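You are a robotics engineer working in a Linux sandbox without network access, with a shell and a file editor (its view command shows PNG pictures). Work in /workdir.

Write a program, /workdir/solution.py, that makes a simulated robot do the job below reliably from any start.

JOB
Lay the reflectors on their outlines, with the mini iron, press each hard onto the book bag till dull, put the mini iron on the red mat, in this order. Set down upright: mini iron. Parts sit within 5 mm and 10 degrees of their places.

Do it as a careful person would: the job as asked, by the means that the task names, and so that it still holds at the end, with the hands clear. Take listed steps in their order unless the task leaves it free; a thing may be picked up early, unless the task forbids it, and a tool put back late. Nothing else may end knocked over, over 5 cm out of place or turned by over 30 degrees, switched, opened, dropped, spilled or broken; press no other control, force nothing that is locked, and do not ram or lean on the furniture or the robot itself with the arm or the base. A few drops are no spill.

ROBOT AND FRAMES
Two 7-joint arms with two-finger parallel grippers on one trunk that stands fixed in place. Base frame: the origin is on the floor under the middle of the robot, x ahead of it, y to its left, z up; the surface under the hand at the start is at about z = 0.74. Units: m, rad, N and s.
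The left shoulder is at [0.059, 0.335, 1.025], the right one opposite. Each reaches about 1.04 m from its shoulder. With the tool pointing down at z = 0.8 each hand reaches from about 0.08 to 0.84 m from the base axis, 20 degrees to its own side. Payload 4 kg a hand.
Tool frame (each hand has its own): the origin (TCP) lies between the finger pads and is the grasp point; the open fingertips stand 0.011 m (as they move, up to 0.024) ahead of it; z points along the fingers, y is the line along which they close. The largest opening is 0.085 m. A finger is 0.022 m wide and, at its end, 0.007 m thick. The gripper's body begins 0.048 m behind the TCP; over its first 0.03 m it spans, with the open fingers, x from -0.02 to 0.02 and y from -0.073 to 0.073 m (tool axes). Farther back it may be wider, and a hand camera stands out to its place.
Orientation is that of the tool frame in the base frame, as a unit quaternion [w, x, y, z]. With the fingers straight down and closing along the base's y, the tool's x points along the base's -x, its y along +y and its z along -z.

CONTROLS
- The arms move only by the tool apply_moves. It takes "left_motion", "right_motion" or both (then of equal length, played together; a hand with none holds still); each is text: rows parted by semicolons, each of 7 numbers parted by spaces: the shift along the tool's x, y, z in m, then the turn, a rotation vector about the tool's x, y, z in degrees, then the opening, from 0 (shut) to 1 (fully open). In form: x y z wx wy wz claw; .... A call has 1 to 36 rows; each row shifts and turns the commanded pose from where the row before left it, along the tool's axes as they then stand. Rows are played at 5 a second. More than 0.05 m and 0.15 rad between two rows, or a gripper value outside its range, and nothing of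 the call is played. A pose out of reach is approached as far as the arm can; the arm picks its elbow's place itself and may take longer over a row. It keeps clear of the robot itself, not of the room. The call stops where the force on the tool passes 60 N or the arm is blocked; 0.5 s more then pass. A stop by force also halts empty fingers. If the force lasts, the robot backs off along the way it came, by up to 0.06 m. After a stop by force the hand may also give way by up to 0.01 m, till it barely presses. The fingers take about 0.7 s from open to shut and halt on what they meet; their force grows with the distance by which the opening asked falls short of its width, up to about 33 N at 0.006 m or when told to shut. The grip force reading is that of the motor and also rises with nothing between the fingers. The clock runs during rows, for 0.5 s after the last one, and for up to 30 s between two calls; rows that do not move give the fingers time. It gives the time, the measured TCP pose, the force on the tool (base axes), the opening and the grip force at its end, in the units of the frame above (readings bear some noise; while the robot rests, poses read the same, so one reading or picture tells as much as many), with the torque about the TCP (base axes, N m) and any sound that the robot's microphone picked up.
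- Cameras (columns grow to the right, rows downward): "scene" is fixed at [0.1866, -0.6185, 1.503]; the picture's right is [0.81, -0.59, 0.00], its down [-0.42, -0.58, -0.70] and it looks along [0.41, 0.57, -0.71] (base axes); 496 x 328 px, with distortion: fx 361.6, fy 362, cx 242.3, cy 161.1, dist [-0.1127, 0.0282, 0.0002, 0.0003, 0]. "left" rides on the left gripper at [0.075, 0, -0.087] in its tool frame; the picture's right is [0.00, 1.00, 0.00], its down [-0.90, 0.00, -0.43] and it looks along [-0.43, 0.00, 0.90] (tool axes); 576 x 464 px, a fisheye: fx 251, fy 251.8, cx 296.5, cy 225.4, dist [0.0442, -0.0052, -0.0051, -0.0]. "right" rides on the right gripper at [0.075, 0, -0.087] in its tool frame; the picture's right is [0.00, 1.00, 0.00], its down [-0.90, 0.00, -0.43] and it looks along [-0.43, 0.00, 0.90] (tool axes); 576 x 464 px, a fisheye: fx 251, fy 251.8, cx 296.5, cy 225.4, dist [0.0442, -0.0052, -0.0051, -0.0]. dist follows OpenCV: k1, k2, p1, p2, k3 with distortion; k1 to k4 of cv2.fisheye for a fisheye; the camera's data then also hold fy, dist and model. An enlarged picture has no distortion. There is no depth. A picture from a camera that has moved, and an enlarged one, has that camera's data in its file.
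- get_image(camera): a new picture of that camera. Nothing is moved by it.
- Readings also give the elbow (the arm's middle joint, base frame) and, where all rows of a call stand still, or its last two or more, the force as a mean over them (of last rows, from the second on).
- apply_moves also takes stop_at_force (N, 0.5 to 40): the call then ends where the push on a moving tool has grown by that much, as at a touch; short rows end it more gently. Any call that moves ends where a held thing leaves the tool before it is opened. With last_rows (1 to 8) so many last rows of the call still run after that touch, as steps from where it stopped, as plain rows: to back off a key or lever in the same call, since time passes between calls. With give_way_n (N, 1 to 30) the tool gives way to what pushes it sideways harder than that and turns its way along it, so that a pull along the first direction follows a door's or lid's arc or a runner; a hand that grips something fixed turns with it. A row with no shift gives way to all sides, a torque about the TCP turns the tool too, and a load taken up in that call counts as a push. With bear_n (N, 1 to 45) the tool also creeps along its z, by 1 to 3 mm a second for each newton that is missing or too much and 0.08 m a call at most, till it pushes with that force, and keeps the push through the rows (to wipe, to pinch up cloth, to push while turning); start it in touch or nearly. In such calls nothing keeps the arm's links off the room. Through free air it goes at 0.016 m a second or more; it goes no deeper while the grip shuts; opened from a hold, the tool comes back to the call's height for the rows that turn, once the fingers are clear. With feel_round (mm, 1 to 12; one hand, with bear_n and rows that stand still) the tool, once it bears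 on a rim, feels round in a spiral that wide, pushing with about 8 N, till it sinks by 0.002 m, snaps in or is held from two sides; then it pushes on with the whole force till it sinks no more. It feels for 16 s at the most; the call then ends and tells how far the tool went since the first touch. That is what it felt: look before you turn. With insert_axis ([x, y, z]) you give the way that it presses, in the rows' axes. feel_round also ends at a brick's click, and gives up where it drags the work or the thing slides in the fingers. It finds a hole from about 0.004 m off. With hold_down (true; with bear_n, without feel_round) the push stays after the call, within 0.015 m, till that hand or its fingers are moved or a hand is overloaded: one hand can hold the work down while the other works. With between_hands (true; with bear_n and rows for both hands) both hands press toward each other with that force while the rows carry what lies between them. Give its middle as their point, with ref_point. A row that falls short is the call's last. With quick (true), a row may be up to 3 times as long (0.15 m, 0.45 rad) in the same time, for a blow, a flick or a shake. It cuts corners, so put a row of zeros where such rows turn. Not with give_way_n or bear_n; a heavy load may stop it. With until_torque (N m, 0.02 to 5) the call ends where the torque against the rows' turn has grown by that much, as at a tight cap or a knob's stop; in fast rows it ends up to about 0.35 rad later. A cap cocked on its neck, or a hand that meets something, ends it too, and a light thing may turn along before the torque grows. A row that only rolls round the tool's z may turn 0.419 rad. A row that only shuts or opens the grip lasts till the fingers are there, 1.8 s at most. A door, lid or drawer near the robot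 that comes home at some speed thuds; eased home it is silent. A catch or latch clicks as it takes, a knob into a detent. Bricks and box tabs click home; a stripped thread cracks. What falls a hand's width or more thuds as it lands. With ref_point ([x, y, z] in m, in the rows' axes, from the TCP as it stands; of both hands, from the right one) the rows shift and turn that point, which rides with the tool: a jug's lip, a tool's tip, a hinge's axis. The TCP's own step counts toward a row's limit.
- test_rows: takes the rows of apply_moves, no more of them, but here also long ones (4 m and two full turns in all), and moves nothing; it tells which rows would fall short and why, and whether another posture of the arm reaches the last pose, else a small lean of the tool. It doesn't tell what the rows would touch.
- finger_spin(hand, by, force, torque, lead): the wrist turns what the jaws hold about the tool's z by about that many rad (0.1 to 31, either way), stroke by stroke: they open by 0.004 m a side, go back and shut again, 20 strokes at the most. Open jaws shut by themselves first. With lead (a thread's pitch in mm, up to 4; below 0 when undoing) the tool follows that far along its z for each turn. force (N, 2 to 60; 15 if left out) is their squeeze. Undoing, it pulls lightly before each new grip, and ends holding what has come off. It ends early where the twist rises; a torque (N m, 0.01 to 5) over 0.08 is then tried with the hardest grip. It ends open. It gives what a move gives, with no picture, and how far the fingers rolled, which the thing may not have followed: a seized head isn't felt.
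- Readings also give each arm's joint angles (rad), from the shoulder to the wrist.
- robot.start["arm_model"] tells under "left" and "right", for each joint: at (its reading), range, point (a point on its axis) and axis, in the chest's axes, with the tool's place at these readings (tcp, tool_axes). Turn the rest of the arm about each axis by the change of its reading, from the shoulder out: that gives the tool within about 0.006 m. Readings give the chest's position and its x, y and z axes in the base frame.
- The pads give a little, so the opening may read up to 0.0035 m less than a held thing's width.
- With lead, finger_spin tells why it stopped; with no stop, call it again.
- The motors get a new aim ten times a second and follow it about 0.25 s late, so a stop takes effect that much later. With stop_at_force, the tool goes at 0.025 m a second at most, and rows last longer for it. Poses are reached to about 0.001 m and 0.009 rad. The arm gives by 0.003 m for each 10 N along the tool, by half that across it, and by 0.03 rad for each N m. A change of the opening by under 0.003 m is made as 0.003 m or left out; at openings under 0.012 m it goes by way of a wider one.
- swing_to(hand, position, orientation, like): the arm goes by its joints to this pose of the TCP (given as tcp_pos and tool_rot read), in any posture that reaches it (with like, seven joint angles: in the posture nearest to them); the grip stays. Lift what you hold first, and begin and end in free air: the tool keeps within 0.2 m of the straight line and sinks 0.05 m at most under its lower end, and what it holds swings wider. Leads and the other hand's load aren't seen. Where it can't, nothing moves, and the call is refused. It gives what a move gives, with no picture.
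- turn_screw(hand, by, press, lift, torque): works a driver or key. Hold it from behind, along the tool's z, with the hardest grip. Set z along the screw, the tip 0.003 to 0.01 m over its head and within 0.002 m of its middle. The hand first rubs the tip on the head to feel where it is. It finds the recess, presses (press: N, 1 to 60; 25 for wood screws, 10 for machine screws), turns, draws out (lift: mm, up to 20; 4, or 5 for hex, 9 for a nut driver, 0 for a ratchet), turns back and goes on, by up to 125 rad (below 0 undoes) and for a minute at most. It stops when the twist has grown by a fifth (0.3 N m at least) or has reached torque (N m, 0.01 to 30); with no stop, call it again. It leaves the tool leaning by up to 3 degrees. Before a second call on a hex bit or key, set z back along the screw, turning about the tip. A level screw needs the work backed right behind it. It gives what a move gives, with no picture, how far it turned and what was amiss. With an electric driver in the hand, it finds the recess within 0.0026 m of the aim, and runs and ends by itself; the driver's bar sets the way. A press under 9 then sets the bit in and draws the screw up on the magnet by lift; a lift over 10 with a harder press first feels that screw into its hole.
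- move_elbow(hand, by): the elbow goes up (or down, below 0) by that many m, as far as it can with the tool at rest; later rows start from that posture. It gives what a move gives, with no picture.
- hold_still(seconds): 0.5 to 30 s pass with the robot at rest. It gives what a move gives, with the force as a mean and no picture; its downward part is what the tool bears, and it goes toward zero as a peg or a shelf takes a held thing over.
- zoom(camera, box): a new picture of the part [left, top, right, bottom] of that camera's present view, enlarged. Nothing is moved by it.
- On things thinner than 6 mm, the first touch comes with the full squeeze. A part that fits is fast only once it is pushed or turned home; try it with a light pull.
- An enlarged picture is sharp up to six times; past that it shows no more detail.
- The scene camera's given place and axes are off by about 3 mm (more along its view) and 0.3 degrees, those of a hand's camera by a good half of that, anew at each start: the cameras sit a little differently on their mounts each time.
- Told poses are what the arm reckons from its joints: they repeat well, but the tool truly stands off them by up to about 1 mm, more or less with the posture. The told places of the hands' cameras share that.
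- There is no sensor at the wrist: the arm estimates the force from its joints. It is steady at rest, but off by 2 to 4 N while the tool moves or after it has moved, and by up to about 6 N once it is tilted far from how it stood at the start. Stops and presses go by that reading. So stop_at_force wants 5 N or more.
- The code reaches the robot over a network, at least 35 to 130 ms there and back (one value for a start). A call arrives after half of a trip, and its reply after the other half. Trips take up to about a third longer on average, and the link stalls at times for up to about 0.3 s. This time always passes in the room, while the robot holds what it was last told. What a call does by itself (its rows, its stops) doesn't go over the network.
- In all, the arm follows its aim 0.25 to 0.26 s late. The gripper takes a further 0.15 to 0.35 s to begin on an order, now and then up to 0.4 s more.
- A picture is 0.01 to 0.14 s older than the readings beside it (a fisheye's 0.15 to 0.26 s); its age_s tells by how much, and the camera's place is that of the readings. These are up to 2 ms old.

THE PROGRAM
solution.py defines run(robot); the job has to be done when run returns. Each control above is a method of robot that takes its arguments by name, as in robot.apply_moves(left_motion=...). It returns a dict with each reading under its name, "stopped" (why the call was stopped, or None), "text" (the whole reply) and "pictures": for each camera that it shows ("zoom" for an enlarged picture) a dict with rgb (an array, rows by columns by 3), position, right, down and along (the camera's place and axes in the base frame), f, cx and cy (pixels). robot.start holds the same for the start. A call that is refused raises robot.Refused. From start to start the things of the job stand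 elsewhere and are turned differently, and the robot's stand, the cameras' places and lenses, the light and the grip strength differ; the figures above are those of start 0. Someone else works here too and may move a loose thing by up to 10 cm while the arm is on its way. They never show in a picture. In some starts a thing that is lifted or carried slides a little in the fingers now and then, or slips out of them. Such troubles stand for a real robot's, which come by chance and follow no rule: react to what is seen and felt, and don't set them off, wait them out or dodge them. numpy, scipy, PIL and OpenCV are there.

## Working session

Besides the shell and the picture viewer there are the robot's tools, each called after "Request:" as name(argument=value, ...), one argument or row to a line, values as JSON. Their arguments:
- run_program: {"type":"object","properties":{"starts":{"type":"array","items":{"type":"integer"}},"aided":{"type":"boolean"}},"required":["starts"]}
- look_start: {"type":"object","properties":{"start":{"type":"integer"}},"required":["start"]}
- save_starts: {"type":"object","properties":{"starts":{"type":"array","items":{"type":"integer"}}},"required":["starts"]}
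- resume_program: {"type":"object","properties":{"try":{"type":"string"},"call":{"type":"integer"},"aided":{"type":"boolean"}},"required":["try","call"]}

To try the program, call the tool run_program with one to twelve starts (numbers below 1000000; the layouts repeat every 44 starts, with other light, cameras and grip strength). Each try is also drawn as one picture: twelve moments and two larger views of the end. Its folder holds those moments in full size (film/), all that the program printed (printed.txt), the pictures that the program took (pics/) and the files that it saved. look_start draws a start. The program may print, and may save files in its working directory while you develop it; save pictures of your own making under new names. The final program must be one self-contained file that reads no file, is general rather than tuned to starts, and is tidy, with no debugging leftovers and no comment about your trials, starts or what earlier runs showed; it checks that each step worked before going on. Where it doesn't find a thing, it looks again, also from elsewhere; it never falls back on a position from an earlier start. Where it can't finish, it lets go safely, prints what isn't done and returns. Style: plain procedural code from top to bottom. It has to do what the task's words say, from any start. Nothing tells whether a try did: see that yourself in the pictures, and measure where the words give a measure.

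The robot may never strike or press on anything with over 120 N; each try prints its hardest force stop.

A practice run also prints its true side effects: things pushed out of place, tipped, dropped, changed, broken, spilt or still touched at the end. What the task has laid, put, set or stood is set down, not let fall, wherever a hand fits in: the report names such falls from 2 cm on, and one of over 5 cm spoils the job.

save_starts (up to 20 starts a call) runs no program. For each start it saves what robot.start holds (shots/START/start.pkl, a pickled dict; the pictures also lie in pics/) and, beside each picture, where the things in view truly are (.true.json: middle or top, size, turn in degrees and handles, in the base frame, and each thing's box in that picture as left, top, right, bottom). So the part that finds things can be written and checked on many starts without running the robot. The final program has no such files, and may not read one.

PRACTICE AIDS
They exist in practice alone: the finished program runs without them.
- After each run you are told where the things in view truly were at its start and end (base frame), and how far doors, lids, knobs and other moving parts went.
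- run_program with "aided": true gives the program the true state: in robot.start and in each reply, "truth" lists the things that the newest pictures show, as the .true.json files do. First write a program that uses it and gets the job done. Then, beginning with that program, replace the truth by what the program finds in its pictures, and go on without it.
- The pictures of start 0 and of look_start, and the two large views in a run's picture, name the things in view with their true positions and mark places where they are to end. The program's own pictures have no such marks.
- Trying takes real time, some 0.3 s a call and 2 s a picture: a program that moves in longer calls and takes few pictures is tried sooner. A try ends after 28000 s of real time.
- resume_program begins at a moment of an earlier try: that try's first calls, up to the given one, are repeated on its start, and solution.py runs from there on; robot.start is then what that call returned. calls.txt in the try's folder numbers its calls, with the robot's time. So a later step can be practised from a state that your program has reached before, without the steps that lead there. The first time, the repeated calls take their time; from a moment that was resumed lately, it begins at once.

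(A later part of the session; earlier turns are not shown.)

Request:
run_program(
  starts=[101,102,103,104,105,106,107,108,109,110,111,112],
)

```text
start 101: the program ran to its end; ended at 513 s after 244 calls; force stops 0; side effects: none; picture: runs/017_start101/film.png
truly, at the start (base frame, m): book bag middle [0.604, -0.03, 0.756], turned -90.0 degrees; reflective chevron middle [0.607, 0.333, 0.757], turned -90.0 degrees; reflective chevron middle [0.607, 0.265, 0.757], turned -90.0 degrees; reflective chevron middle [0.607, 0.197, 0.757], turned -90.0 degrees; reflective dot middle [0.522, 0.31, 0.757], turned -90.0 degrees; reflective dot middle [0.522, 0.22, 0.757], turned -90.0 degrees; reflective bar middle [0.697, 0.333, 0.757], turned -90.0 degrees; reflective bar middle [0.697, 0.265, 0.757], turned -90.0 degrees; reflective bar middle [0.697, 0.197, 0.757], turned -90.0 degrees; mini iron middle [0.591, -0.32, 0.792], turned 0.0 degrees; red mat top [0.587, -0.32, 0.754], turned 0.0 degrees; mini iron slider middle [0.631, -0.32, 0.792], slid to 0.011 (shut 0.0, open 0.011); red mat middle [0.587, -0.32, 0.751], turned 0.0 degrees; reflector board middle [0.607, -0.03, 0.748], turned -90.0 degrees
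truly, at the end (base frame, m): book bag middle [0.607, -0.028, 0.756], turned -90.0 degrees; reflective chevron middle [0.621, 0.027, 0.766], turned -90.0 degrees; reflective chevron middle [0.62, -0.029, 0.766], turned -90.0 degrees; reflective chevron middle [0.619, -0.083, 0.766], turned -90.0 degrees; reflective dot middle [0.621, 0.087, 0.766], turned -22.0 degrees; reflective dot middle [0.619, -0.143, 0.766], turned -22.0 degrees; reflective bar middle [0.54, -0.029, 0.766], turned 0.0 degrees; reflective bar middle [0.539, 0.068, 0.766], turned 0.0 degrees; reflective bar middle [0.54, -0.122, 0.766], turned 179.0 degrees; mini iron middle [0.589, -0.318, 0.792], turned 0.0 degrees; red mat top [0.588, -0.319, 0.754], turned 0.0 degrees; mini iron slider middle [0.629, -0.318, 0.792], slid to 0.011 (shut 0.0, open 0.011); red mat middle [0.588, -0.319, 0.751], turned 0.0 degrees
truly, parts that move: mini iron slider slides from 0 (shut) to 11 (open) mm: 11 at the start, 11 to 11 on the way, 11 at the end
All reflectors are pressed on, and the iron is on its mat.

start 102: the program ran to its end; ended at 474 s after 232 calls; force stops 0; side effects: none; picture: runs/017_start102/film.png
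truly, at the start (base frame, m): book bag middle [0.604, -0.03, 0.756], turned -90.0 degrees; reflective chevron middle [0.607, 0.333, 0.757], turned -90.0 degrees; reflective chevron middle [0.607, 0.265, 0.757], turned -90.0 degrees; reflective chevron middle [0.607, 0.197, 0.757], turned -90.0 degrees; reflective dot middle [0.522, 0.31, 0.757], turned -90.0 degrees; reflective dot middle [0.522, 0.22, 0.757], turned -90.0 degrees; reflective bar middle [0.697, 0.333, 0.757], turned -90.0 degrees; reflective bar middle [0.697, 0.265, 0.757], turned -90.0 degrees; reflective bar middle [0.697, 0.197, 0.757], turned -90.0 degrees; mini iron middle [0.591, -0.32, 0.792], turned 0.0 degrees; red mat top [0.587, -0.32, 0.754], turned 0.0 degrees; mini iron slider middle [0.631, -0.32, 0.792], slid to 0.011 (shut 0.0, open 0.011); red mat middle [0.587, -0.32, 0.751], turned 0.0 degrees; reflector board middle [0.607, -0.03, 0.748], turned -90.0 degrees
truly, at the end (base frame, m): book bag middle [0.606, -0.028, 0.756], turned -90.0 degrees; reflective chevron middle [0.619, 0.027, 0.766], turned -90.0 degrees; reflective chevron middle [0.619, -0.028, 0.766], turned -90.0 degrees; reflective chevron middle [0.619, -0.084, 0.766], turned -90.0 degrees; reflective dot middle [0.619, 0.087, 0.766], turned -30.0 degrees; reflective dot middle [0.618, -0.143, 0.766], turned -30.0 degrees; reflective bar middle [0.539, 0.067, 0.766], turned 0.0 degrees; reflective bar middle [0.539, -0.029, 0.766], turned 1.0 degrees; reflective bar middle [0.538, -0.123, 0.766], turned 180.0 degrees; mini iron middle [0.587, -0.321, 0.792], turned 0.0 degrees; red mat top [0.587, -0.32, 0.754], turned 0.0 degrees; mini iron slider middle [0.628, -0.321, 0.792], slid to 0.011 (shut 0.0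, open 0.011); red mat middle [0.587, -0.32, 0.751], turned 0.0 degrees
truly, parts that move: mini iron slider slides from 0 (shut) to 11 (open) mm: 11 at the start, 11 to 11 on the way, 11 at the end
All reflectors are pressed on, and the iron is on its mat.

start 103: the program ran to its end; ended at 601 s after 282 calls; force stops 0; side effects: none; picture: runs/017_start103/film.png
truly, at the start (base frame, m): book bag middle [0.604, -0.03, 0.756], turned -90.0 degrees; reflective chevron middle [0.607, 0.333, 0.757], turned -90.0 degrees; reflective chevron middle [0.607, 0.265, 0.757], turned -90.0 degrees; reflective chevron middle [0.607, 0.197, 0.757], turned -90.0 degrees; reflective dot middle [0.522, 0.31, 0.757], turned -90.0 degrees; reflective dot middle [0.522, 0.22, 0.757], turned -90.0 degrees; reflective bar middle [0.697, 0.333, 0.757], turned -90.0 degrees; reflective bar middle [0.697, 0.265, 0.757], turned -90.0 degrees; reflective bar middle [0.697, 0.197, 0.757], turned -90.0 degrees; mini iron middle [0.591, -0.32, 0.792], turned 0.0 degrees; red mat top [0.587, -0.32, 0.754], turned 0.0 degrees; mini iron slider middle [0.631, -0.32, 0.792], slid to 0.011 (shut 0.0, open 0.011); red mat middle [0.587, -0.32, 0.751], turned 0.0 degrees; reflector board middle [0.607, -0.03, 0.748], turned -90.0 degrees
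truly, at the end (base frame, m): book bag middle [0.606, -0.028, 0.756], turned -90.0 degrees; reflective chevron middle [0.62, 0.026, 0.766], turned -89.0 degrees; reflective chevron middle [0.619, -0.03, 0.766], turned -90.0 degrees; reflective chevron middle [0.619, -0.083, 0.766], turned -90.0 degrees; reflective dot middle [0.62, 0.086, 0.766], turned -29.0 degrees; reflective dot middle [0.618, -0.144, 0.766], turned -150.0 degrees; reflective bar middle [0.54, 0.066, 0.766], turned 0.0 degrees; reflective bar middle [0.539, -0.124, 0.766], turned 1.0 degrees; reflective bar middle [0.539, -0.03, 0.766], turned -177.0 degrees; mini iron middle [0.587, -0.319, 0.792], turned -1.0 degrees; red mat top [0.588, -0.32, 0.754], turned 0.0 degrees; mini iron slider middle [0.628, -0.32, 0.792], slid to 0.011 (shut 0.0, open 0.011); red mat middle [0.588, -0.32, 0.751], turned 0.0 degrees
truly, parts that move: mini iron slider slides from 0 (shut) to 11 (open) mm: 11 at the start, 11 to 11 on the way, 11 at the end
All reflectors are pressed on, and the iron is on its mat.

start 104: the program ran to its end; ended at 495 s after 237 calls; force stops 0; side effects: none; picture: runs/017_start104/film.png
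truly, at the start (base frame, m): book bag middle [0.654, -0.08, 0.756], turned -90.0 degrees; reflective chevron middle [0.657, 0.283, 0.757], turned -90.0 degrees; reflective chevron middle [0.657, 0.215, 0.757], turned -90.0 degrees; reflective chevron middle [0.657, 0.147, 0.757], turned -90.0 degrees; reflective dot middle [0.572, 0.26, 0.757], turned -90.0 degrees; reflective dot middle [0.572, 0.17, 0.757], turned -90.0 degrees; reflective bar middle [0.747, 0.283, 0.757], turned -90.0 degrees; reflective bar middle [0.747, 0.215, 0.757], turned -90.0 degrees; reflective bar middle [0.747, 0.147, 0.757], turned -90.0 degrees; mini iron middle [0.641, -0.37, 0.792], turned 0.0 degrees; red mat top [0.637, -0.37, 0.754], turned 0.0 degrees; mini iron slider middle [0.681, -0.37, 0.792], slid to 0.011 (shut 0.0, open 0.011); red mat middle [0.637, -0.37, 0.751], turned 0.0 degrees; reflector board middle [0.657, -0.08, 0.748], turned -90.0 degrees
truly, at the end (base frame, m): book bag middle [0.657, -0.078, 0.756], turned -90.0 degrees; reflective chevron middle [0.67, -0.023, 0.766], turned -90.0 degrees; reflective chevron middle [0.67, -0.078, 0.766], turned -90.0 degrees; reflective chevron middle [0.67, -0.133, 0.766], turned -89.0 degrees; reflective dot middle [0.669, 0.037, 0.766], turned -30.0 degrees; reflective dot middle [0.669, -0.193, 0.766], turned -150.0 degrees; reflective bar middle [0.59, 0.016, 0.766], turned 0.0 degrees; reflective bar middle [0.59, -0.078, 0.766], turned 0.0 degrees; reflective bar middle [0.59, -0.172, 0.766], turned 180.0 degrees; mini iron middle [0.639, -0.37, 0.792], turned 0.0 degrees; red mat top [0.638, -0.369, 0.754], turned 0.0 degrees; red mat middle [0.638, -0.369, 0.751], turned 0.0 degrees; mini iron slider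 middle [0.68, -0.37, 0.792], slid to 0.011 (shut 0.0, open 0.011)
truly, parts that move: mini iron slider slides from 0 (shut) to 11 (open) mm: 11 at the start, 11 to 11 on the way, 11 at the end
All reflectors are pressed on, and the iron is on its mat.

start 105: the program ran to its end; ended at 489 s after 231 calls; force stops 0; side effects: none; picture: runs/017_start105/film.png
truly, at the start (base frame, m): book bag middle [0.654, 0.07, 0.756], turned -90.0 degrees; reflective chevron middle [0.657, 0.433, 0.757], turned -90.0 degrees; reflective chevron middle [0.657, 0.365, 0.757], turned -90.0 degrees; reflective chevron middle [0.657, 0.297, 0.757], turned -90.0 degrees; reflective dot middle [0.572, 0.41, 0.757], turned -90.0 degrees; reflective dot middle [0.572, 0.32, 0.757], turned -90.0 degrees; reflective bar middle [0.747, 0.433, 0.757], turned -90.0 degrees; reflective bar middle [0.747, 0.365, 0.757], turned -90.0 degrees; reflective bar middle [0.747, 0.297, 0.757], turned -90.0 degrees; mini iron middle [0.641, -0.22, 0.792], turned 0.0 degrees; red mat top [0.637, -0.22, 0.754], turned 0.0 degrees; mini iron slider middle [0.681, -0.22, 0.792], slid to 0.011 (shut 0.0, open 0.011); red mat middle [0.637, -0.22, 0.751], turned 0.0 degrees; reflector board middle [0.657, 0.07, 0.748], turned -90.0 degrees
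truly, at the end (base frame, m): book bag middle [0.656, 0.072, 0.756], turned -90.0 degrees; reflective chevron middle [0.669, 0.129, 0.766], turned -91.0 degrees; reflective chevron middle [0.669, 0.071, 0.766], turned -90.0 degrees; reflective chevron middle [0.67, 0.016, 0.766], turned -90.0 degrees; reflective dot middle [0.669, 0.187, 0.766], turned -30.0 degrees; reflective dot middle [0.668, -0.043, 0.766], turned -30.0 degrees; reflective bar middle [0.589, 0.167, 0.766], turned 1.0 degrees; reflective bar middle [0.589, 0.072, 0.766], turned 1.0 degrees; reflective bar middle [0.588, -0.022, 0.766], turned 0.0 degrees; mini iron middle [0.64, -0.22, 0.792], turned 0.0 degrees; red mat top [0.637, -0.219, 0.754], turned 0.0 degrees; red mat middle [0.637, -0.219, 0.751], turned 0.0 degrees; mini iron slider middle [0.68, -0.219, 0.792], slid to 0.011 (shut 0.0, open 0.011)
truly, parts that move: mini iron slider slides from 0 (shut) to 11 (open) mm: 11 at the start, 11 to 11 on the way, 11 at the end
All reflectors are pressed on, and the iron is on its mat.

start 106: the program ran to its end; ended at 474 s after 231 calls; force stops 0; side effects: none; picture: runs/017_start106/film.png
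truly, at the start (base frame, m): book bag middle [0.604, -0.08, 0.756], turned -90.0 degrees; reflective chevron middle [0.607, 0.283, 0.757], turned -90.0 degrees; reflective chevron middle [0.607, 0.215, 0.757], turned -90.0 degrees; reflective chevron middle [0.607, 0.147, 0.757], turned -90.0 degrees; reflective dot middle [0.522, 0.26, 0.757], turned -90.0 degrees; reflective dot middle [0.522, 0.17, 0.757], turned -90.0 degrees; reflective bar middle [0.697, 0.283, 0.757], turned -90.0 degrees; reflective bar middle [0.697, 0.215, 0.757], turned -90.0 degrees; reflective bar middle [0.697, 0.147, 0.757], turned -90.0 degrees; mini iron middle [0.591, -0.37, 0.792], turned 0.0 degrees; red mat top [0.587, -0.37, 0.754], turned 0.0 degrees; mini iron slider middle [0.631, -0.37, 0.792], slid to 0.011 (shut 0.0, open 0.011); reflector board middle [0.607, -0.08, 0.748], turned -90.0 degrees; red mat middle [0.587, -0.37, 0.751], turned 0.0 degrees; reflector leaflet middle [0.874, -0.08, 0.873], turned -90.0 degrees
truly, at the end (base frame, m): book bag middle [0.607, -0.078, 0.756], turned -90.0 degrees; reflective chevron middle [0.62, -0.023, 0.766], turned -89.0 degrees; reflective chevron middle [0.62, -0.078, 0.766], turned -90.0 degrees; reflective chevron middle [0.62, -0.133, 0.766], turned -90.0 degrees; reflective dot middle [0.619, 0.037, 0.766], turned -30.0 degrees; reflective dot middle [0.619, -0.193, 0.766], turned -150.0 degrees; reflective bar middle [0.54, 0.016, 0.766], turned 0.0 degrees; reflective bar middle [0.54, -0.079, 0.766], turned 0.0 degrees; reflective bar middle [0.54, -0.173, 0.766], turned 180.0 degrees; mini iron middle [0.588, -0.369, 0.792], turned 0.0 degrees; red mat top [0.588, -0.37, 0.754], turned 0.0 degrees; mini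 iron slider middle [0.628, -0.369, 0.792], slid to 0.011 (shut 0.0, open 0.011); red mat middle [0.588, -0.37, 0.751], turned 0.0 degrees; reflector board middle [0.607, -0.08, 0.748], turned -90.0 degrees
truly, parts that move: mini iron slider slides from 0 (shut) to 11 (open) mm: 11 at the start, 11 to 11 on the way, 11 at the end
All reflectors are pressed on, and the iron is on its mat.

start 107: the program ran to its end; ended at 488 s after 247 calls; force stops 0; side effects: none; picture: runs/017_start107/film.png
truly, at the start (base frame, m): book bag middle [0.654, 0.02, 0.756], turned -90.0 degrees; reflective chevron middle [0.657, 0.383, 0.757], turned -90.0 degrees; reflective chevron middle [0.657, 0.315, 0.757], turned -90.0 degrees; reflective chevron middle [0.657, 0.247, 0.757], turned -90.0 degrees; reflective dot middle [0.572, 0.36, 0.757], turned -90.0 degrees; reflective dot middle [0.572, 0.27, 0.757], turned -90.0 degrees; reflective bar middle [0.747, 0.383, 0.757], turned -90.0 degrees; reflective bar middle [0.747, 0.315, 0.757], turned -90.0 degrees; reflective bar middle [0.747, 0.247, 0.757], turned -90.0 degrees; mini iron middle [0.641, -0.27, 0.792], turned 0.0 degrees; red mat top [0.637, -0.27, 0.754], turned 0.0 degrees; mini iron slider middle [0.681, -0.27, 0.792], slid to 0.011 (shut 0.0, open 0.011); red mat middle [0.637, -0.27, 0.751], turned 0.0 degrees
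truly, at the end (base frame, m): book bag middle [0.656, 0.022, 0.756], turned -90.0 degrees; reflective chevron middle [0.67, 0.077, 0.766], turned -89.0 degrees; reflective chevron middle [0.669, 0.021, 0.766], turned -91.0 degrees; reflective chevron middle [0.67, -0.033, 0.766], turned -90.0 degrees; reflective dot middle [0.668, 0.137, 0.766], turned -30.0 degrees; reflective dot middle [0.669, -0.094, 0.766], turned -60.0 degrees; reflective bar middle [0.589, 0.117, 0.766], turned 0.0 degrees; reflective bar middle [0.589, 0.022, 0.766], turned 0.0 degrees; reflective bar middle [0.589, -0.074, 0.766], turned 0.0 degrees; mini iron middle [0.638, -0.27, 0.792], turned 0.0 degrees; red mat top [0.637, -0.27, 0.754], turned 0.0 degrees; red mat middle [0.637, -0.27, 0.751], turned 0.0 degrees; mini iron slider middle [0.679, -0.27, 0.792], slid to 0.011 (shut 0.0, open 0.011)
truly, parts that move: mini iron slider slides from 0 (shut) to 11 (open) mm: 11 at the start, 11 to 11 on the way, 11 at the end
All reflectors are pressed on, and the iron is on its mat.

start 108: the program ran to its end; ended at 497 s after 239 calls; force stops 0; side effects: none; picture: runs/017_start108/film.png
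truly, at the start (base frame, m): book bag middle [0.654, -0.13, 0.756], turned -90.0 degrees; reflective chevron middle [0.657, 0.233, 0.757], turned -90.0 degrees; reflective chevron middle [0.657, 0.165, 0.757], turned -90.0 degrees; reflective chevron middle [0.657, 0.097, 0.757], turned -90.0 degrees; reflective dot middle [0.572, 0.21, 0.757], turned -90.0 degrees; reflective dot middle [0.572, 0.12, 0.757], turned -90.0 degrees; reflective bar middle [0.747, 0.233, 0.757], turned -90.0 degrees; reflective bar middle [0.747, 0.165, 0.757], turned -90.0 degrees; reflective bar middle [0.747, 0.097, 0.757], turned -90.0 degrees; mini iron middle [0.641, -0.42, 0.792], turned 0.0 degrees; red mat top [0.637, -0.42, 0.754], turned 0.0 degrees; mini iron slider middle [0.681, -0.42, 0.792], slid to 0.011 (shut 0.0, open 0.011); red mat middle [0.637, -0.42, 0.751], turned 0.0 degrees; reflector board middle [0.657, -0.13, 0.748], turned -90.0 degrees
truly, at the end (base frame, m): book bag middle [0.656, -0.128, 0.756], turned -90.0 degrees; reflective chevron middle [0.67, -0.073, 0.766], turned -89.0 degrees; reflective chevron middle [0.67, -0.129, 0.766], turned -89.0 degrees; reflective chevron middle [0.67, -0.184, 0.766], turned -89.0 degrees; reflective dot middle [0.669, -0.014, 0.766], turned -30.0 degrees; reflective dot middle [0.669, -0.243, 0.766], turned -150.0 degrees; reflective bar middle [0.59, -0.033, 0.766], turned 0.0 degrees; reflective bar middle [0.589, -0.129, 0.766], turned 180.0 degrees; reflective bar middle [0.589, -0.223, 0.766], turned 180.0 degrees; mini iron middle [0.638, -0.419, 0.792], turned 0.0 degrees; red mat top [0.638, -0.42, 0.754], turned 0.0 degrees; red mat middle [0.638, -0.42, 0.751], turned 0.0 degrees; mini iron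 slider middle [0.679, -0.42, 0.792], slid to 0.011 (shut 0.0, open 0.011); reflector board middle [0.657, -0.13, 0.748], turned -90.0 degrees
truly, parts that move: mini iron slider slides from 0 (shut) to 11 (open) mm: 11 at the start, 11 to 11 on the way, 11 at the end
All reflectors are pressed on, and the iron is on its mat.

start 109: the program ran to its end; ended at 483 s after 228 calls; force stops 0; side effects: none; picture: runs/017_start109/film.png
truly, at the start (base frame, m): book bag middle [0.604, 0.02, 0.756], turned -90.0 degrees; reflective chevron middle [0.607, 0.383, 0.757], turned -90.0 degrees; reflective chevron middle [0.607, 0.315, 0.757], turned -90.0 degrees; reflective chevron middle [0.607, 0.247, 0.757], turned -90.0 degrees; reflective dot middle [0.522, 0.36, 0.757], turned -90.0 degrees; reflective dot middle [0.522, 0.27, 0.757], turned -90.0 degrees; reflective bar middle [0.697, 0.383, 0.757], turned -90.0 degrees; reflective bar middle [0.697, 0.315, 0.757], turned -90.0 degrees; reflective bar middle [0.697, 0.247, 0.757], turned -90.0 degrees; mini iron middle [0.591, -0.27, 0.792], turned 0.0 degrees; red mat top [0.587, -0.27, 0.754], turned 0.0 degrees; mini iron slider middle [0.631, -0.27, 0.792], slid to 0.011 (shut 0.0, open 0.011); red mat middle [0.587, -0.27, 0.751], turned 0.0 degrees; reflector board middle [0.607, 0.02, 0.748], turned -90.0 degrees
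truly, at the end (base frame, m): book bag middle [0.606, 0.022, 0.756], turned -90.0 degrees; reflective chevron middle [0.621, 0.078, 0.766], turned -89.0 degrees; reflective chevron middle [0.62, 0.021, 0.766], turned -90.0 degrees; reflective chevron middle [0.619, -0.034, 0.766], turned -90.0 degrees; reflective dot middle [0.619, 0.137, 0.766], turned -30.0 degrees; reflective dot middle [0.62, -0.094, 0.766], turned -60.0 degrees; reflective bar middle [0.539, 0.116, 0.766], turned 0.0 degrees; reflective bar middle [0.54, 0.022, 0.766], turned 0.0 degrees; reflective bar middle [0.539, -0.074, 0.766], turned 0.0 degrees; mini iron middle [0.587, -0.27, 0.792], turned -1.0 degrees; red mat top [0.587, -0.27, 0.754], turned 0.0 degrees; mini iron slider middle [0.628, -0.27, 0.792], slid to 0.011 (shut 0.0, open 0.011); red mat middle [0.587, -0.27, 0.751], turned 0.0 degrees
truly, parts that move: mini iron slider slides from 0 (shut) to 11 (open) mm: 11 at the start, 11 to 11 on the way, 11 at the end
All reflectors are pressed on, and the iron is on its mat.

start 110: the program ran to its end; ended at 470 s after 230 calls; force stops 0; side effects: none; picture: runs/017_start110/film.png
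truly, at the start (base frame, m): book bag middle [0.654, -0.03, 0.756], turned -90.0 degrees; reflective chevron middle [0.657, 0.333, 0.757], turned -90.0 degrees; reflective chevron middle [0.657, 0.265, 0.757], turned -90.0 degrees; reflective chevron middle [0.657, 0.197, 0.757], turned -90.0 degrees; reflective dot middle [0.572, 0.31, 0.757], turned -90.0 degrees; reflective dot middle [0.572, 0.22, 0.757], turned -90.0 degrees; reflective bar middle [0.747, 0.333, 0.757], turned -90.0 degrees; reflective bar middle [0.747, 0.265, 0.757], turned -90.0 degrees; reflective bar middle [0.747, 0.197, 0.757], turned -90.0 degrees; mini iron middle [0.641, -0.32, 0.792], turned 0.0 degrees; red mat top [0.637, -0.32, 0.754], turned 0.0 degrees; mini iron slider middle [0.681, -0.32, 0.792], slid to 0.011 (shut 0.0, open 0.011); red mat middle [0.637, -0.32, 0.751], turned 0.0 degrees; reflector board middle [0.657, -0.03, 0.748], turned -90.0 degrees
truly, at the end (base frame, m): book bag middle [0.657, -0.028, 0.756], turned -90.0 degrees; reflective chevron middle [0.67, 0.026, 0.766], turned -89.0 degrees; reflective chevron middle [0.67, -0.029, 0.766], turned -90.0 degrees; reflective chevron middle [0.67, -0.082, 0.766], turned -90.0 degrees; reflective dot middle [0.671, 0.086, 0.766], turned -29.0 degrees; reflective dot middle [0.67, -0.144, 0.766], turned -58.0 degrees; reflective bar middle [0.59, 0.066, 0.766], turned 1.0 degrees; reflective bar middle [0.59, -0.028, 0.766], turned 0.0 degrees; reflective bar middle [0.59, -0.123, 0.766], turned 180.0 degrees; mini iron middle [0.638, -0.32, 0.792], turned 0.0 degrees; red mat top [0.638, -0.32, 0.754], turned 0.0 degrees; red mat middle [0.638, -0.32, 0.751], turned 0.0 degrees; mini iron slider middle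 [0.679, -0.32, 0.792], slid to 0.011 (shut 0.0, open 0.011)
truly, parts that move: mini iron slider slides from 0 (shut) to 11 (open) mm: 11 at the start, 11 to 11 on the way, 11 at the end
All reflectors are pressed on, and the iron is on its mat.

start 111: the program ran to its end; ended at 541 s after 270 calls; force stops 0; side effects: none; picture: runs/017_start111/film.png
truly, at the start (base frame, m): book bag middle [0.604, -0.03, 0.756], turned -90.0 degrees; reflective chevron middle [0.607, 0.333, 0.757], turned -90.0 degrees; reflective chevron middle [0.607, 0.265, 0.757], turned -90.0 degrees; reflective chevron middle [0.607, 0.197, 0.757], turned -90.0 degrees; reflective dot middle [0.522, 0.31, 0.757], turned -90.0 degrees; reflective dot middle [0.522, 0.22, 0.757], turned -90.0 degrees; reflective bar middle [0.697, 0.333, 0.757], turned -90.0 degrees; reflective bar middle [0.697, 0.265, 0.757], turned -90.0 degrees; reflective bar middle [0.697, 0.197, 0.757], turned -90.0 degrees; mini iron middle [0.591, -0.32, 0.792], turned 0.0 degrees; red mat top [0.587, -0.32, 0.754], turned 0.0 degrees; mini iron slider middle [0.631, -0.32, 0.792], slid to 0.011 (shut 0.0, open 0.011); red mat middle [0.587, -0.32, 0.751], turned 0.0 degrees; reflector board middle [0.607, -0.03, 0.748], turned -90.0 degrees
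truly, at the end (base frame, m): book bag middle [0.607, -0.028, 0.756], turned -90.0 degrees; reflective chevron middle [0.62, 0.027, 0.766], turned -89.0 degrees; reflective chevron middle [0.62, -0.028, 0.766], turned -89.0 degrees; reflective chevron middle [0.62, -0.084, 0.766], turned -90.0 degrees; reflective dot middle [0.62, 0.087, 0.766], turned -30.0 degrees; reflective dot middle [0.62, -0.144, 0.766], turned -60.0 degrees; reflective bar middle [0.54, 0.067, 0.766], turned 0.0 degrees; reflective bar middle [0.54, -0.029, 0.766], turned 0.0 degrees; reflective bar middle [0.54, -0.123, 0.766], turned -179.0 degrees; mini iron middle [0.589, -0.32, 0.792], turned 0.0 degrees; red mat top [0.588, -0.319, 0.754], turned 0.0 degrees; mini iron slider middle [0.629, -0.32, 0.792], slid to 0.011 (shut 0.0, open 0.011); red mat middle [0.588, -0.319, 0.751], turned 0.0 degrees
truly, parts that move: mini iron slider slides from 0 (shut) to 11 (open) mm: 11 at the start, 11 to 11 on the way, 11 at the end
All reflectors are pressed on, and the iron is on its mat.

start 112: the program ran to its end; ended at 483 s after 233 calls; force stops 0; side effects: none; picture: runs/017_start112/film.png
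truly, at the start (base frame, m): book bag middle [0.604, -0.08, 0.756], turned -90.0 degrees; reflective chevron middle [0.607, 0.283, 0.757], turned -90.0 degrees; reflective chevron middle [0.607, 0.215, 0.757], turned -90.0 degrees; reflective chevron middle [0.607, 0.147, 0.757], turned -90.0 degrees; reflective dot middle [0.522, 0.26, 0.757], turned -90.0 degrees; reflective dot middle [0.522, 0.17, 0.757], turned -90.0 degrees; reflective bar middle [0.697, 0.283, 0.757], turned -90.0 degrees; reflective bar middle [0.697, 0.215, 0.757], turned -90.0 degrees; reflective bar middle [0.697, 0.147, 0.757], turned -90.0 degrees; mini iron middle [0.591, -0.37, 0.792], turned 0.0 degrees; red mat top [0.587, -0.37, 0.754], turned 0.0 degrees; mini iron slider middle [0.631, -0.37, 0.792], slid to 0.011 (shut 0.0, open 0.011); red mat middle [0.587, -0.37, 0.751], turned 0.0 degrees; reflector board middle [0.607, -0.08, 0.748], turned -90.0 degrees; reflector leaflet middle [0.874, -0.08, 0.873], turned -90.0 degrees
truly, at the end (base frame, m): book bag middle [0.607, -0.078, 0.756], turned -90.0 degrees; reflective chevron middle [0.62, -0.023, 0.766], turned -90.0 degrees; reflective chevron middle [0.621, -0.079, 0.766], turned -90.0 degrees; reflective chevron middle [0.62, -0.133, 0.766], turned -89.0 degrees; reflective dot middle [0.62, 0.037, 0.766], turned -30.0 degrees; reflective dot middle [0.62, -0.193, 0.766], turned -150.0 degrees; reflective bar middle [0.54, 0.017, 0.766], turned 0.0 degrees; reflective bar middle [0.54, -0.079, 0.766], turned 0.0 degrees; reflective bar middle [0.539, -0.172, 0.766], turned 180.0 degrees; mini iron middle [0.588, -0.369, 0.792], turned 0.0 degrees; red mat top [0.588, -0.37, 0.754], turned 0.0 degrees; mini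 iron slider middle [0.628, -0.369, 0.792], slid to 0.011 (shut 0.0, open 0.011); red mat middle [0.588, -0.37, 0.751], turned 0.0 degrees; reflector board middle [0.607, -0.08, 0.748], turned -90.0 degrees
truly, parts that move: mini iron slider slides from 0 (shut) to 11 (open) mm: 11 at the start, 11 to 11 on the way, 11 at the end
All reflectors are pressed on, and the iron is on its mat.
```

```bash
cd /workdir; ls; ls dev; wc -l dev/*.py; cat dev/build.sh; python dev/ev.py 017 2>&1 | head -150
```

```text
dev
pics
runs
shots
solution.py
start0
a.png
build.sh
control.py
core.py
dbg.py
debug.py
ds.py
e1.py
ev.py
ev2.py
lib0.py
lib1.py
lib2.py
m_left_0.png
m_left_1.png
m_left_2.png
m_right_0.png
m_right_1.png
m_right_2.png
m_scene_0.png
m_scene_1.png
m_scene_2.png
mont.py
summ.py
t1.py
t2.py
t3.py
t4.py
t5.py
t6.py
t7.py
vis0.py
vis1.py
vision.py
   641 dev/control.py
  1040 dev/core.py
    14 dev/dbg.py
    62 dev/debug.py
    15 dev/ds.py
    27 dev/e1.py
    14 dev/ev.py
    16 dev/ev2.py
    41 dev/lib0.py
    49 dev/lib1.py
    41 dev/lib2.py
    13 dev/mont.py
    19 dev/summ.py
    28 dev/t1.py
    18 dev/t2.py
    19 dev/t3.py
    13 dev/t4.py
    44 dev/t5.py
    11 dev/t6.py
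    13 dev/t7.py
    28 dev/vis0.py
   219 dev/vis1.py
   399 dev/vision.py
  2784 total
#!/bin/bash
cd /workdir/dev; cat vision.py control.py > core.py
if [ "$1" = final ]; then cp core.py ../solution.py; else cat core.py debug.py $1 > ../solution.py; fi
python -c "import ast;ast.parse(open('/workdir/solution.py').read())"
017_start101 dddddddd miss 3.4 bright 1.53 dull 0.7 lays 9 press 8 grasp 1 seat 1 swing 2 | All reflectors
      36:STOP the held thing left the tool(bear) ; 95:STOP the held thing left the tool(bear) ; 154:STOP the held thing left the tool(bear) ; 218:STOP the held thing left the tool ; 219:bring False ; 223:let_go False ; 248:STOP the held thing left the tool(bear)
017_start102 dddddddd miss 1.3 bright 1.37 dull 0.74 lays 8 press 8 grasp 1 seat 1 swing 2 | All reflectors
      36:STOP the held thing left the tool(bear) ; 66:STOP the held thing left the tool(bear) ; 125:STOP the held thing left the tool(bear) ; 184:STOP the held thing left the tool(bear) ; 243:STOP the held thing left the tool(bear)
017_start103 dddddddd miss 3.1 bright 1.45 dull 0.74 lays 11 press 8 grasp 1 seat 1 swing 2 | All reflectors
      36:STOP the held thing left the tool(bear) ; 66:STOP the held thing left the tool(bear) ; 96:STOP the held thing left the tool(bear) ; 127:STOP the held thing left the tool(bear) ; 221:STOP the held thing left the tool ; 222:bring False ; 226:let_go False ; 260:STOP the held thing left the tool ; 261:bring False ; 265:let_go False ; 293:STOP the held thing left the tool(bear) ; 294:STOP the held thing left the tool(bear) ; 297:pick_up False ; 301:let_go False ; 330:STOP the held thing left the tool(bear)
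017_start104 dddddddd miss 2.3 bright 1.46 dull 0.72 lays 8 press 8 grasp 1 seat 1 swing 2 | All reflectors
      36:STOP the held thing left the tool(bear) ; 95:STOP the held thing left the tool(bear) ; 126:STOP the held thing left the tool(bear) ; 186:STOP the held thing left the tool(bear) ; 284:find_mat None [] ; 287:find_mat None []
017_start105 dddddddd miss 2.7 bright 1.4 dull 0.73 lays 8 press 8 grasp 1 seat 1 swing 2 | All reflectors
      35:STOP the held thing left the tool(bear) ; 65:STOP the held thing left the tool(bear) ; 95:STOP the held thing left the tool(bear) ; 241:STOP the held thing left the tool(bear) ; 343:STOP the arm was blocked; the com(bear) ; 354:STOP the arm was blocked; the com(bear)
017_start106 dddddddd miss 3.3 bright 1.44 dull 0.7 lays 8 press 8 grasp 1 seat 1 swing 2 | All reflectors
      36:STOP the held thing left the tool(bear) ; 66:STOP the held thing left the tool(bear) ; 96:STOP the held thing left the tool(bear) ; 186:STOP the held thing left the tool(bear)
017_start107 dddddddd miss 3.0 bright 1.51 dull 0.71 lays 9 press 8 grasp 1 seat 1 swing 2 | All reflectors
      38:STOP the held thing left the tool(bear) ; 68:STOP the held thing left the tool(bear) ; 98:STOP the held thing left the tool(bear) ; 128:STOP the held thing left the tool(bear) ; 158:STOP the held thing left the tool(bear) ; 217:STOP the held thing left the tool(bear) ; 252:STOP the held thing left the tool ; 253:bring False ; 257:let_go False ; 282:STOP the held thing left the tool(bear) ; 392:STOP the arm was blocked; the com(bear)
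017_start108 dddddddd miss 2.8 bright 1.56 dull 0.73 lays 8 press 8 grasp 1 seat 1 swing 2 | All reflectors
      67:STOP the held thing left the tool(bear) ; 97:STOP the held thing left the tool(bear) ; 158:STOP the held thing left the tool(bear) ; 188:STOP the held thing left the tool(bear) ; 286:find_mat None [] ; 289:find_mat None []
017_start109 dddddddd miss 2.9 bright 1.49 dull 0.69 lays 8 press 8 grasp 1 seat 1 swing 2 | All reflectors
      67:STOP the held thing left the tool(bear) ; 97:STOP the held thing left the tool(bear)
017_start110 dddddddd miss 3.2 bright 1.52 dull 0.69 lays 8 press 8 grasp 1 seat 1 swing 2 | All reflectors
      38:STOP the held thing left the tool(bear) ; 68:STOP the held thing left the tool(bear) ; 98:STOP the held thing left the tool(bear) ; 128:STOP the held thing left the tool(bear)
017_start111 dddddddd miss 3.4 bright 1.47 dull 0.71 lays 10 press 8 grasp 1 seat 1 swing 2 | All reflectors
      39:STOP the held thing left the tool(bear) ; 69:STOP the held thing left the tool(bear) ; 99:STOP the held thing left the tool(bear) ; 158:STOP the held thing left the tool(bear) ; 188:STOP the held thing left the tool(bear) ; 290:STOP the held thing left the tool(bear) ; 306:let_go False
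017_start112 dddddddd miss 2.9 bright 1.46 dull 0.71 lays 8 press 8 grasp 1 seat 1 swing 2 | All reflectors
      36:STOP the held thing left the tool(bear) ; 66:STOP the held thing left the tool(bear) ; 96:STOP the held thing left the tool(bear) ; 215:STOP the held thing left the tool(bear)
```

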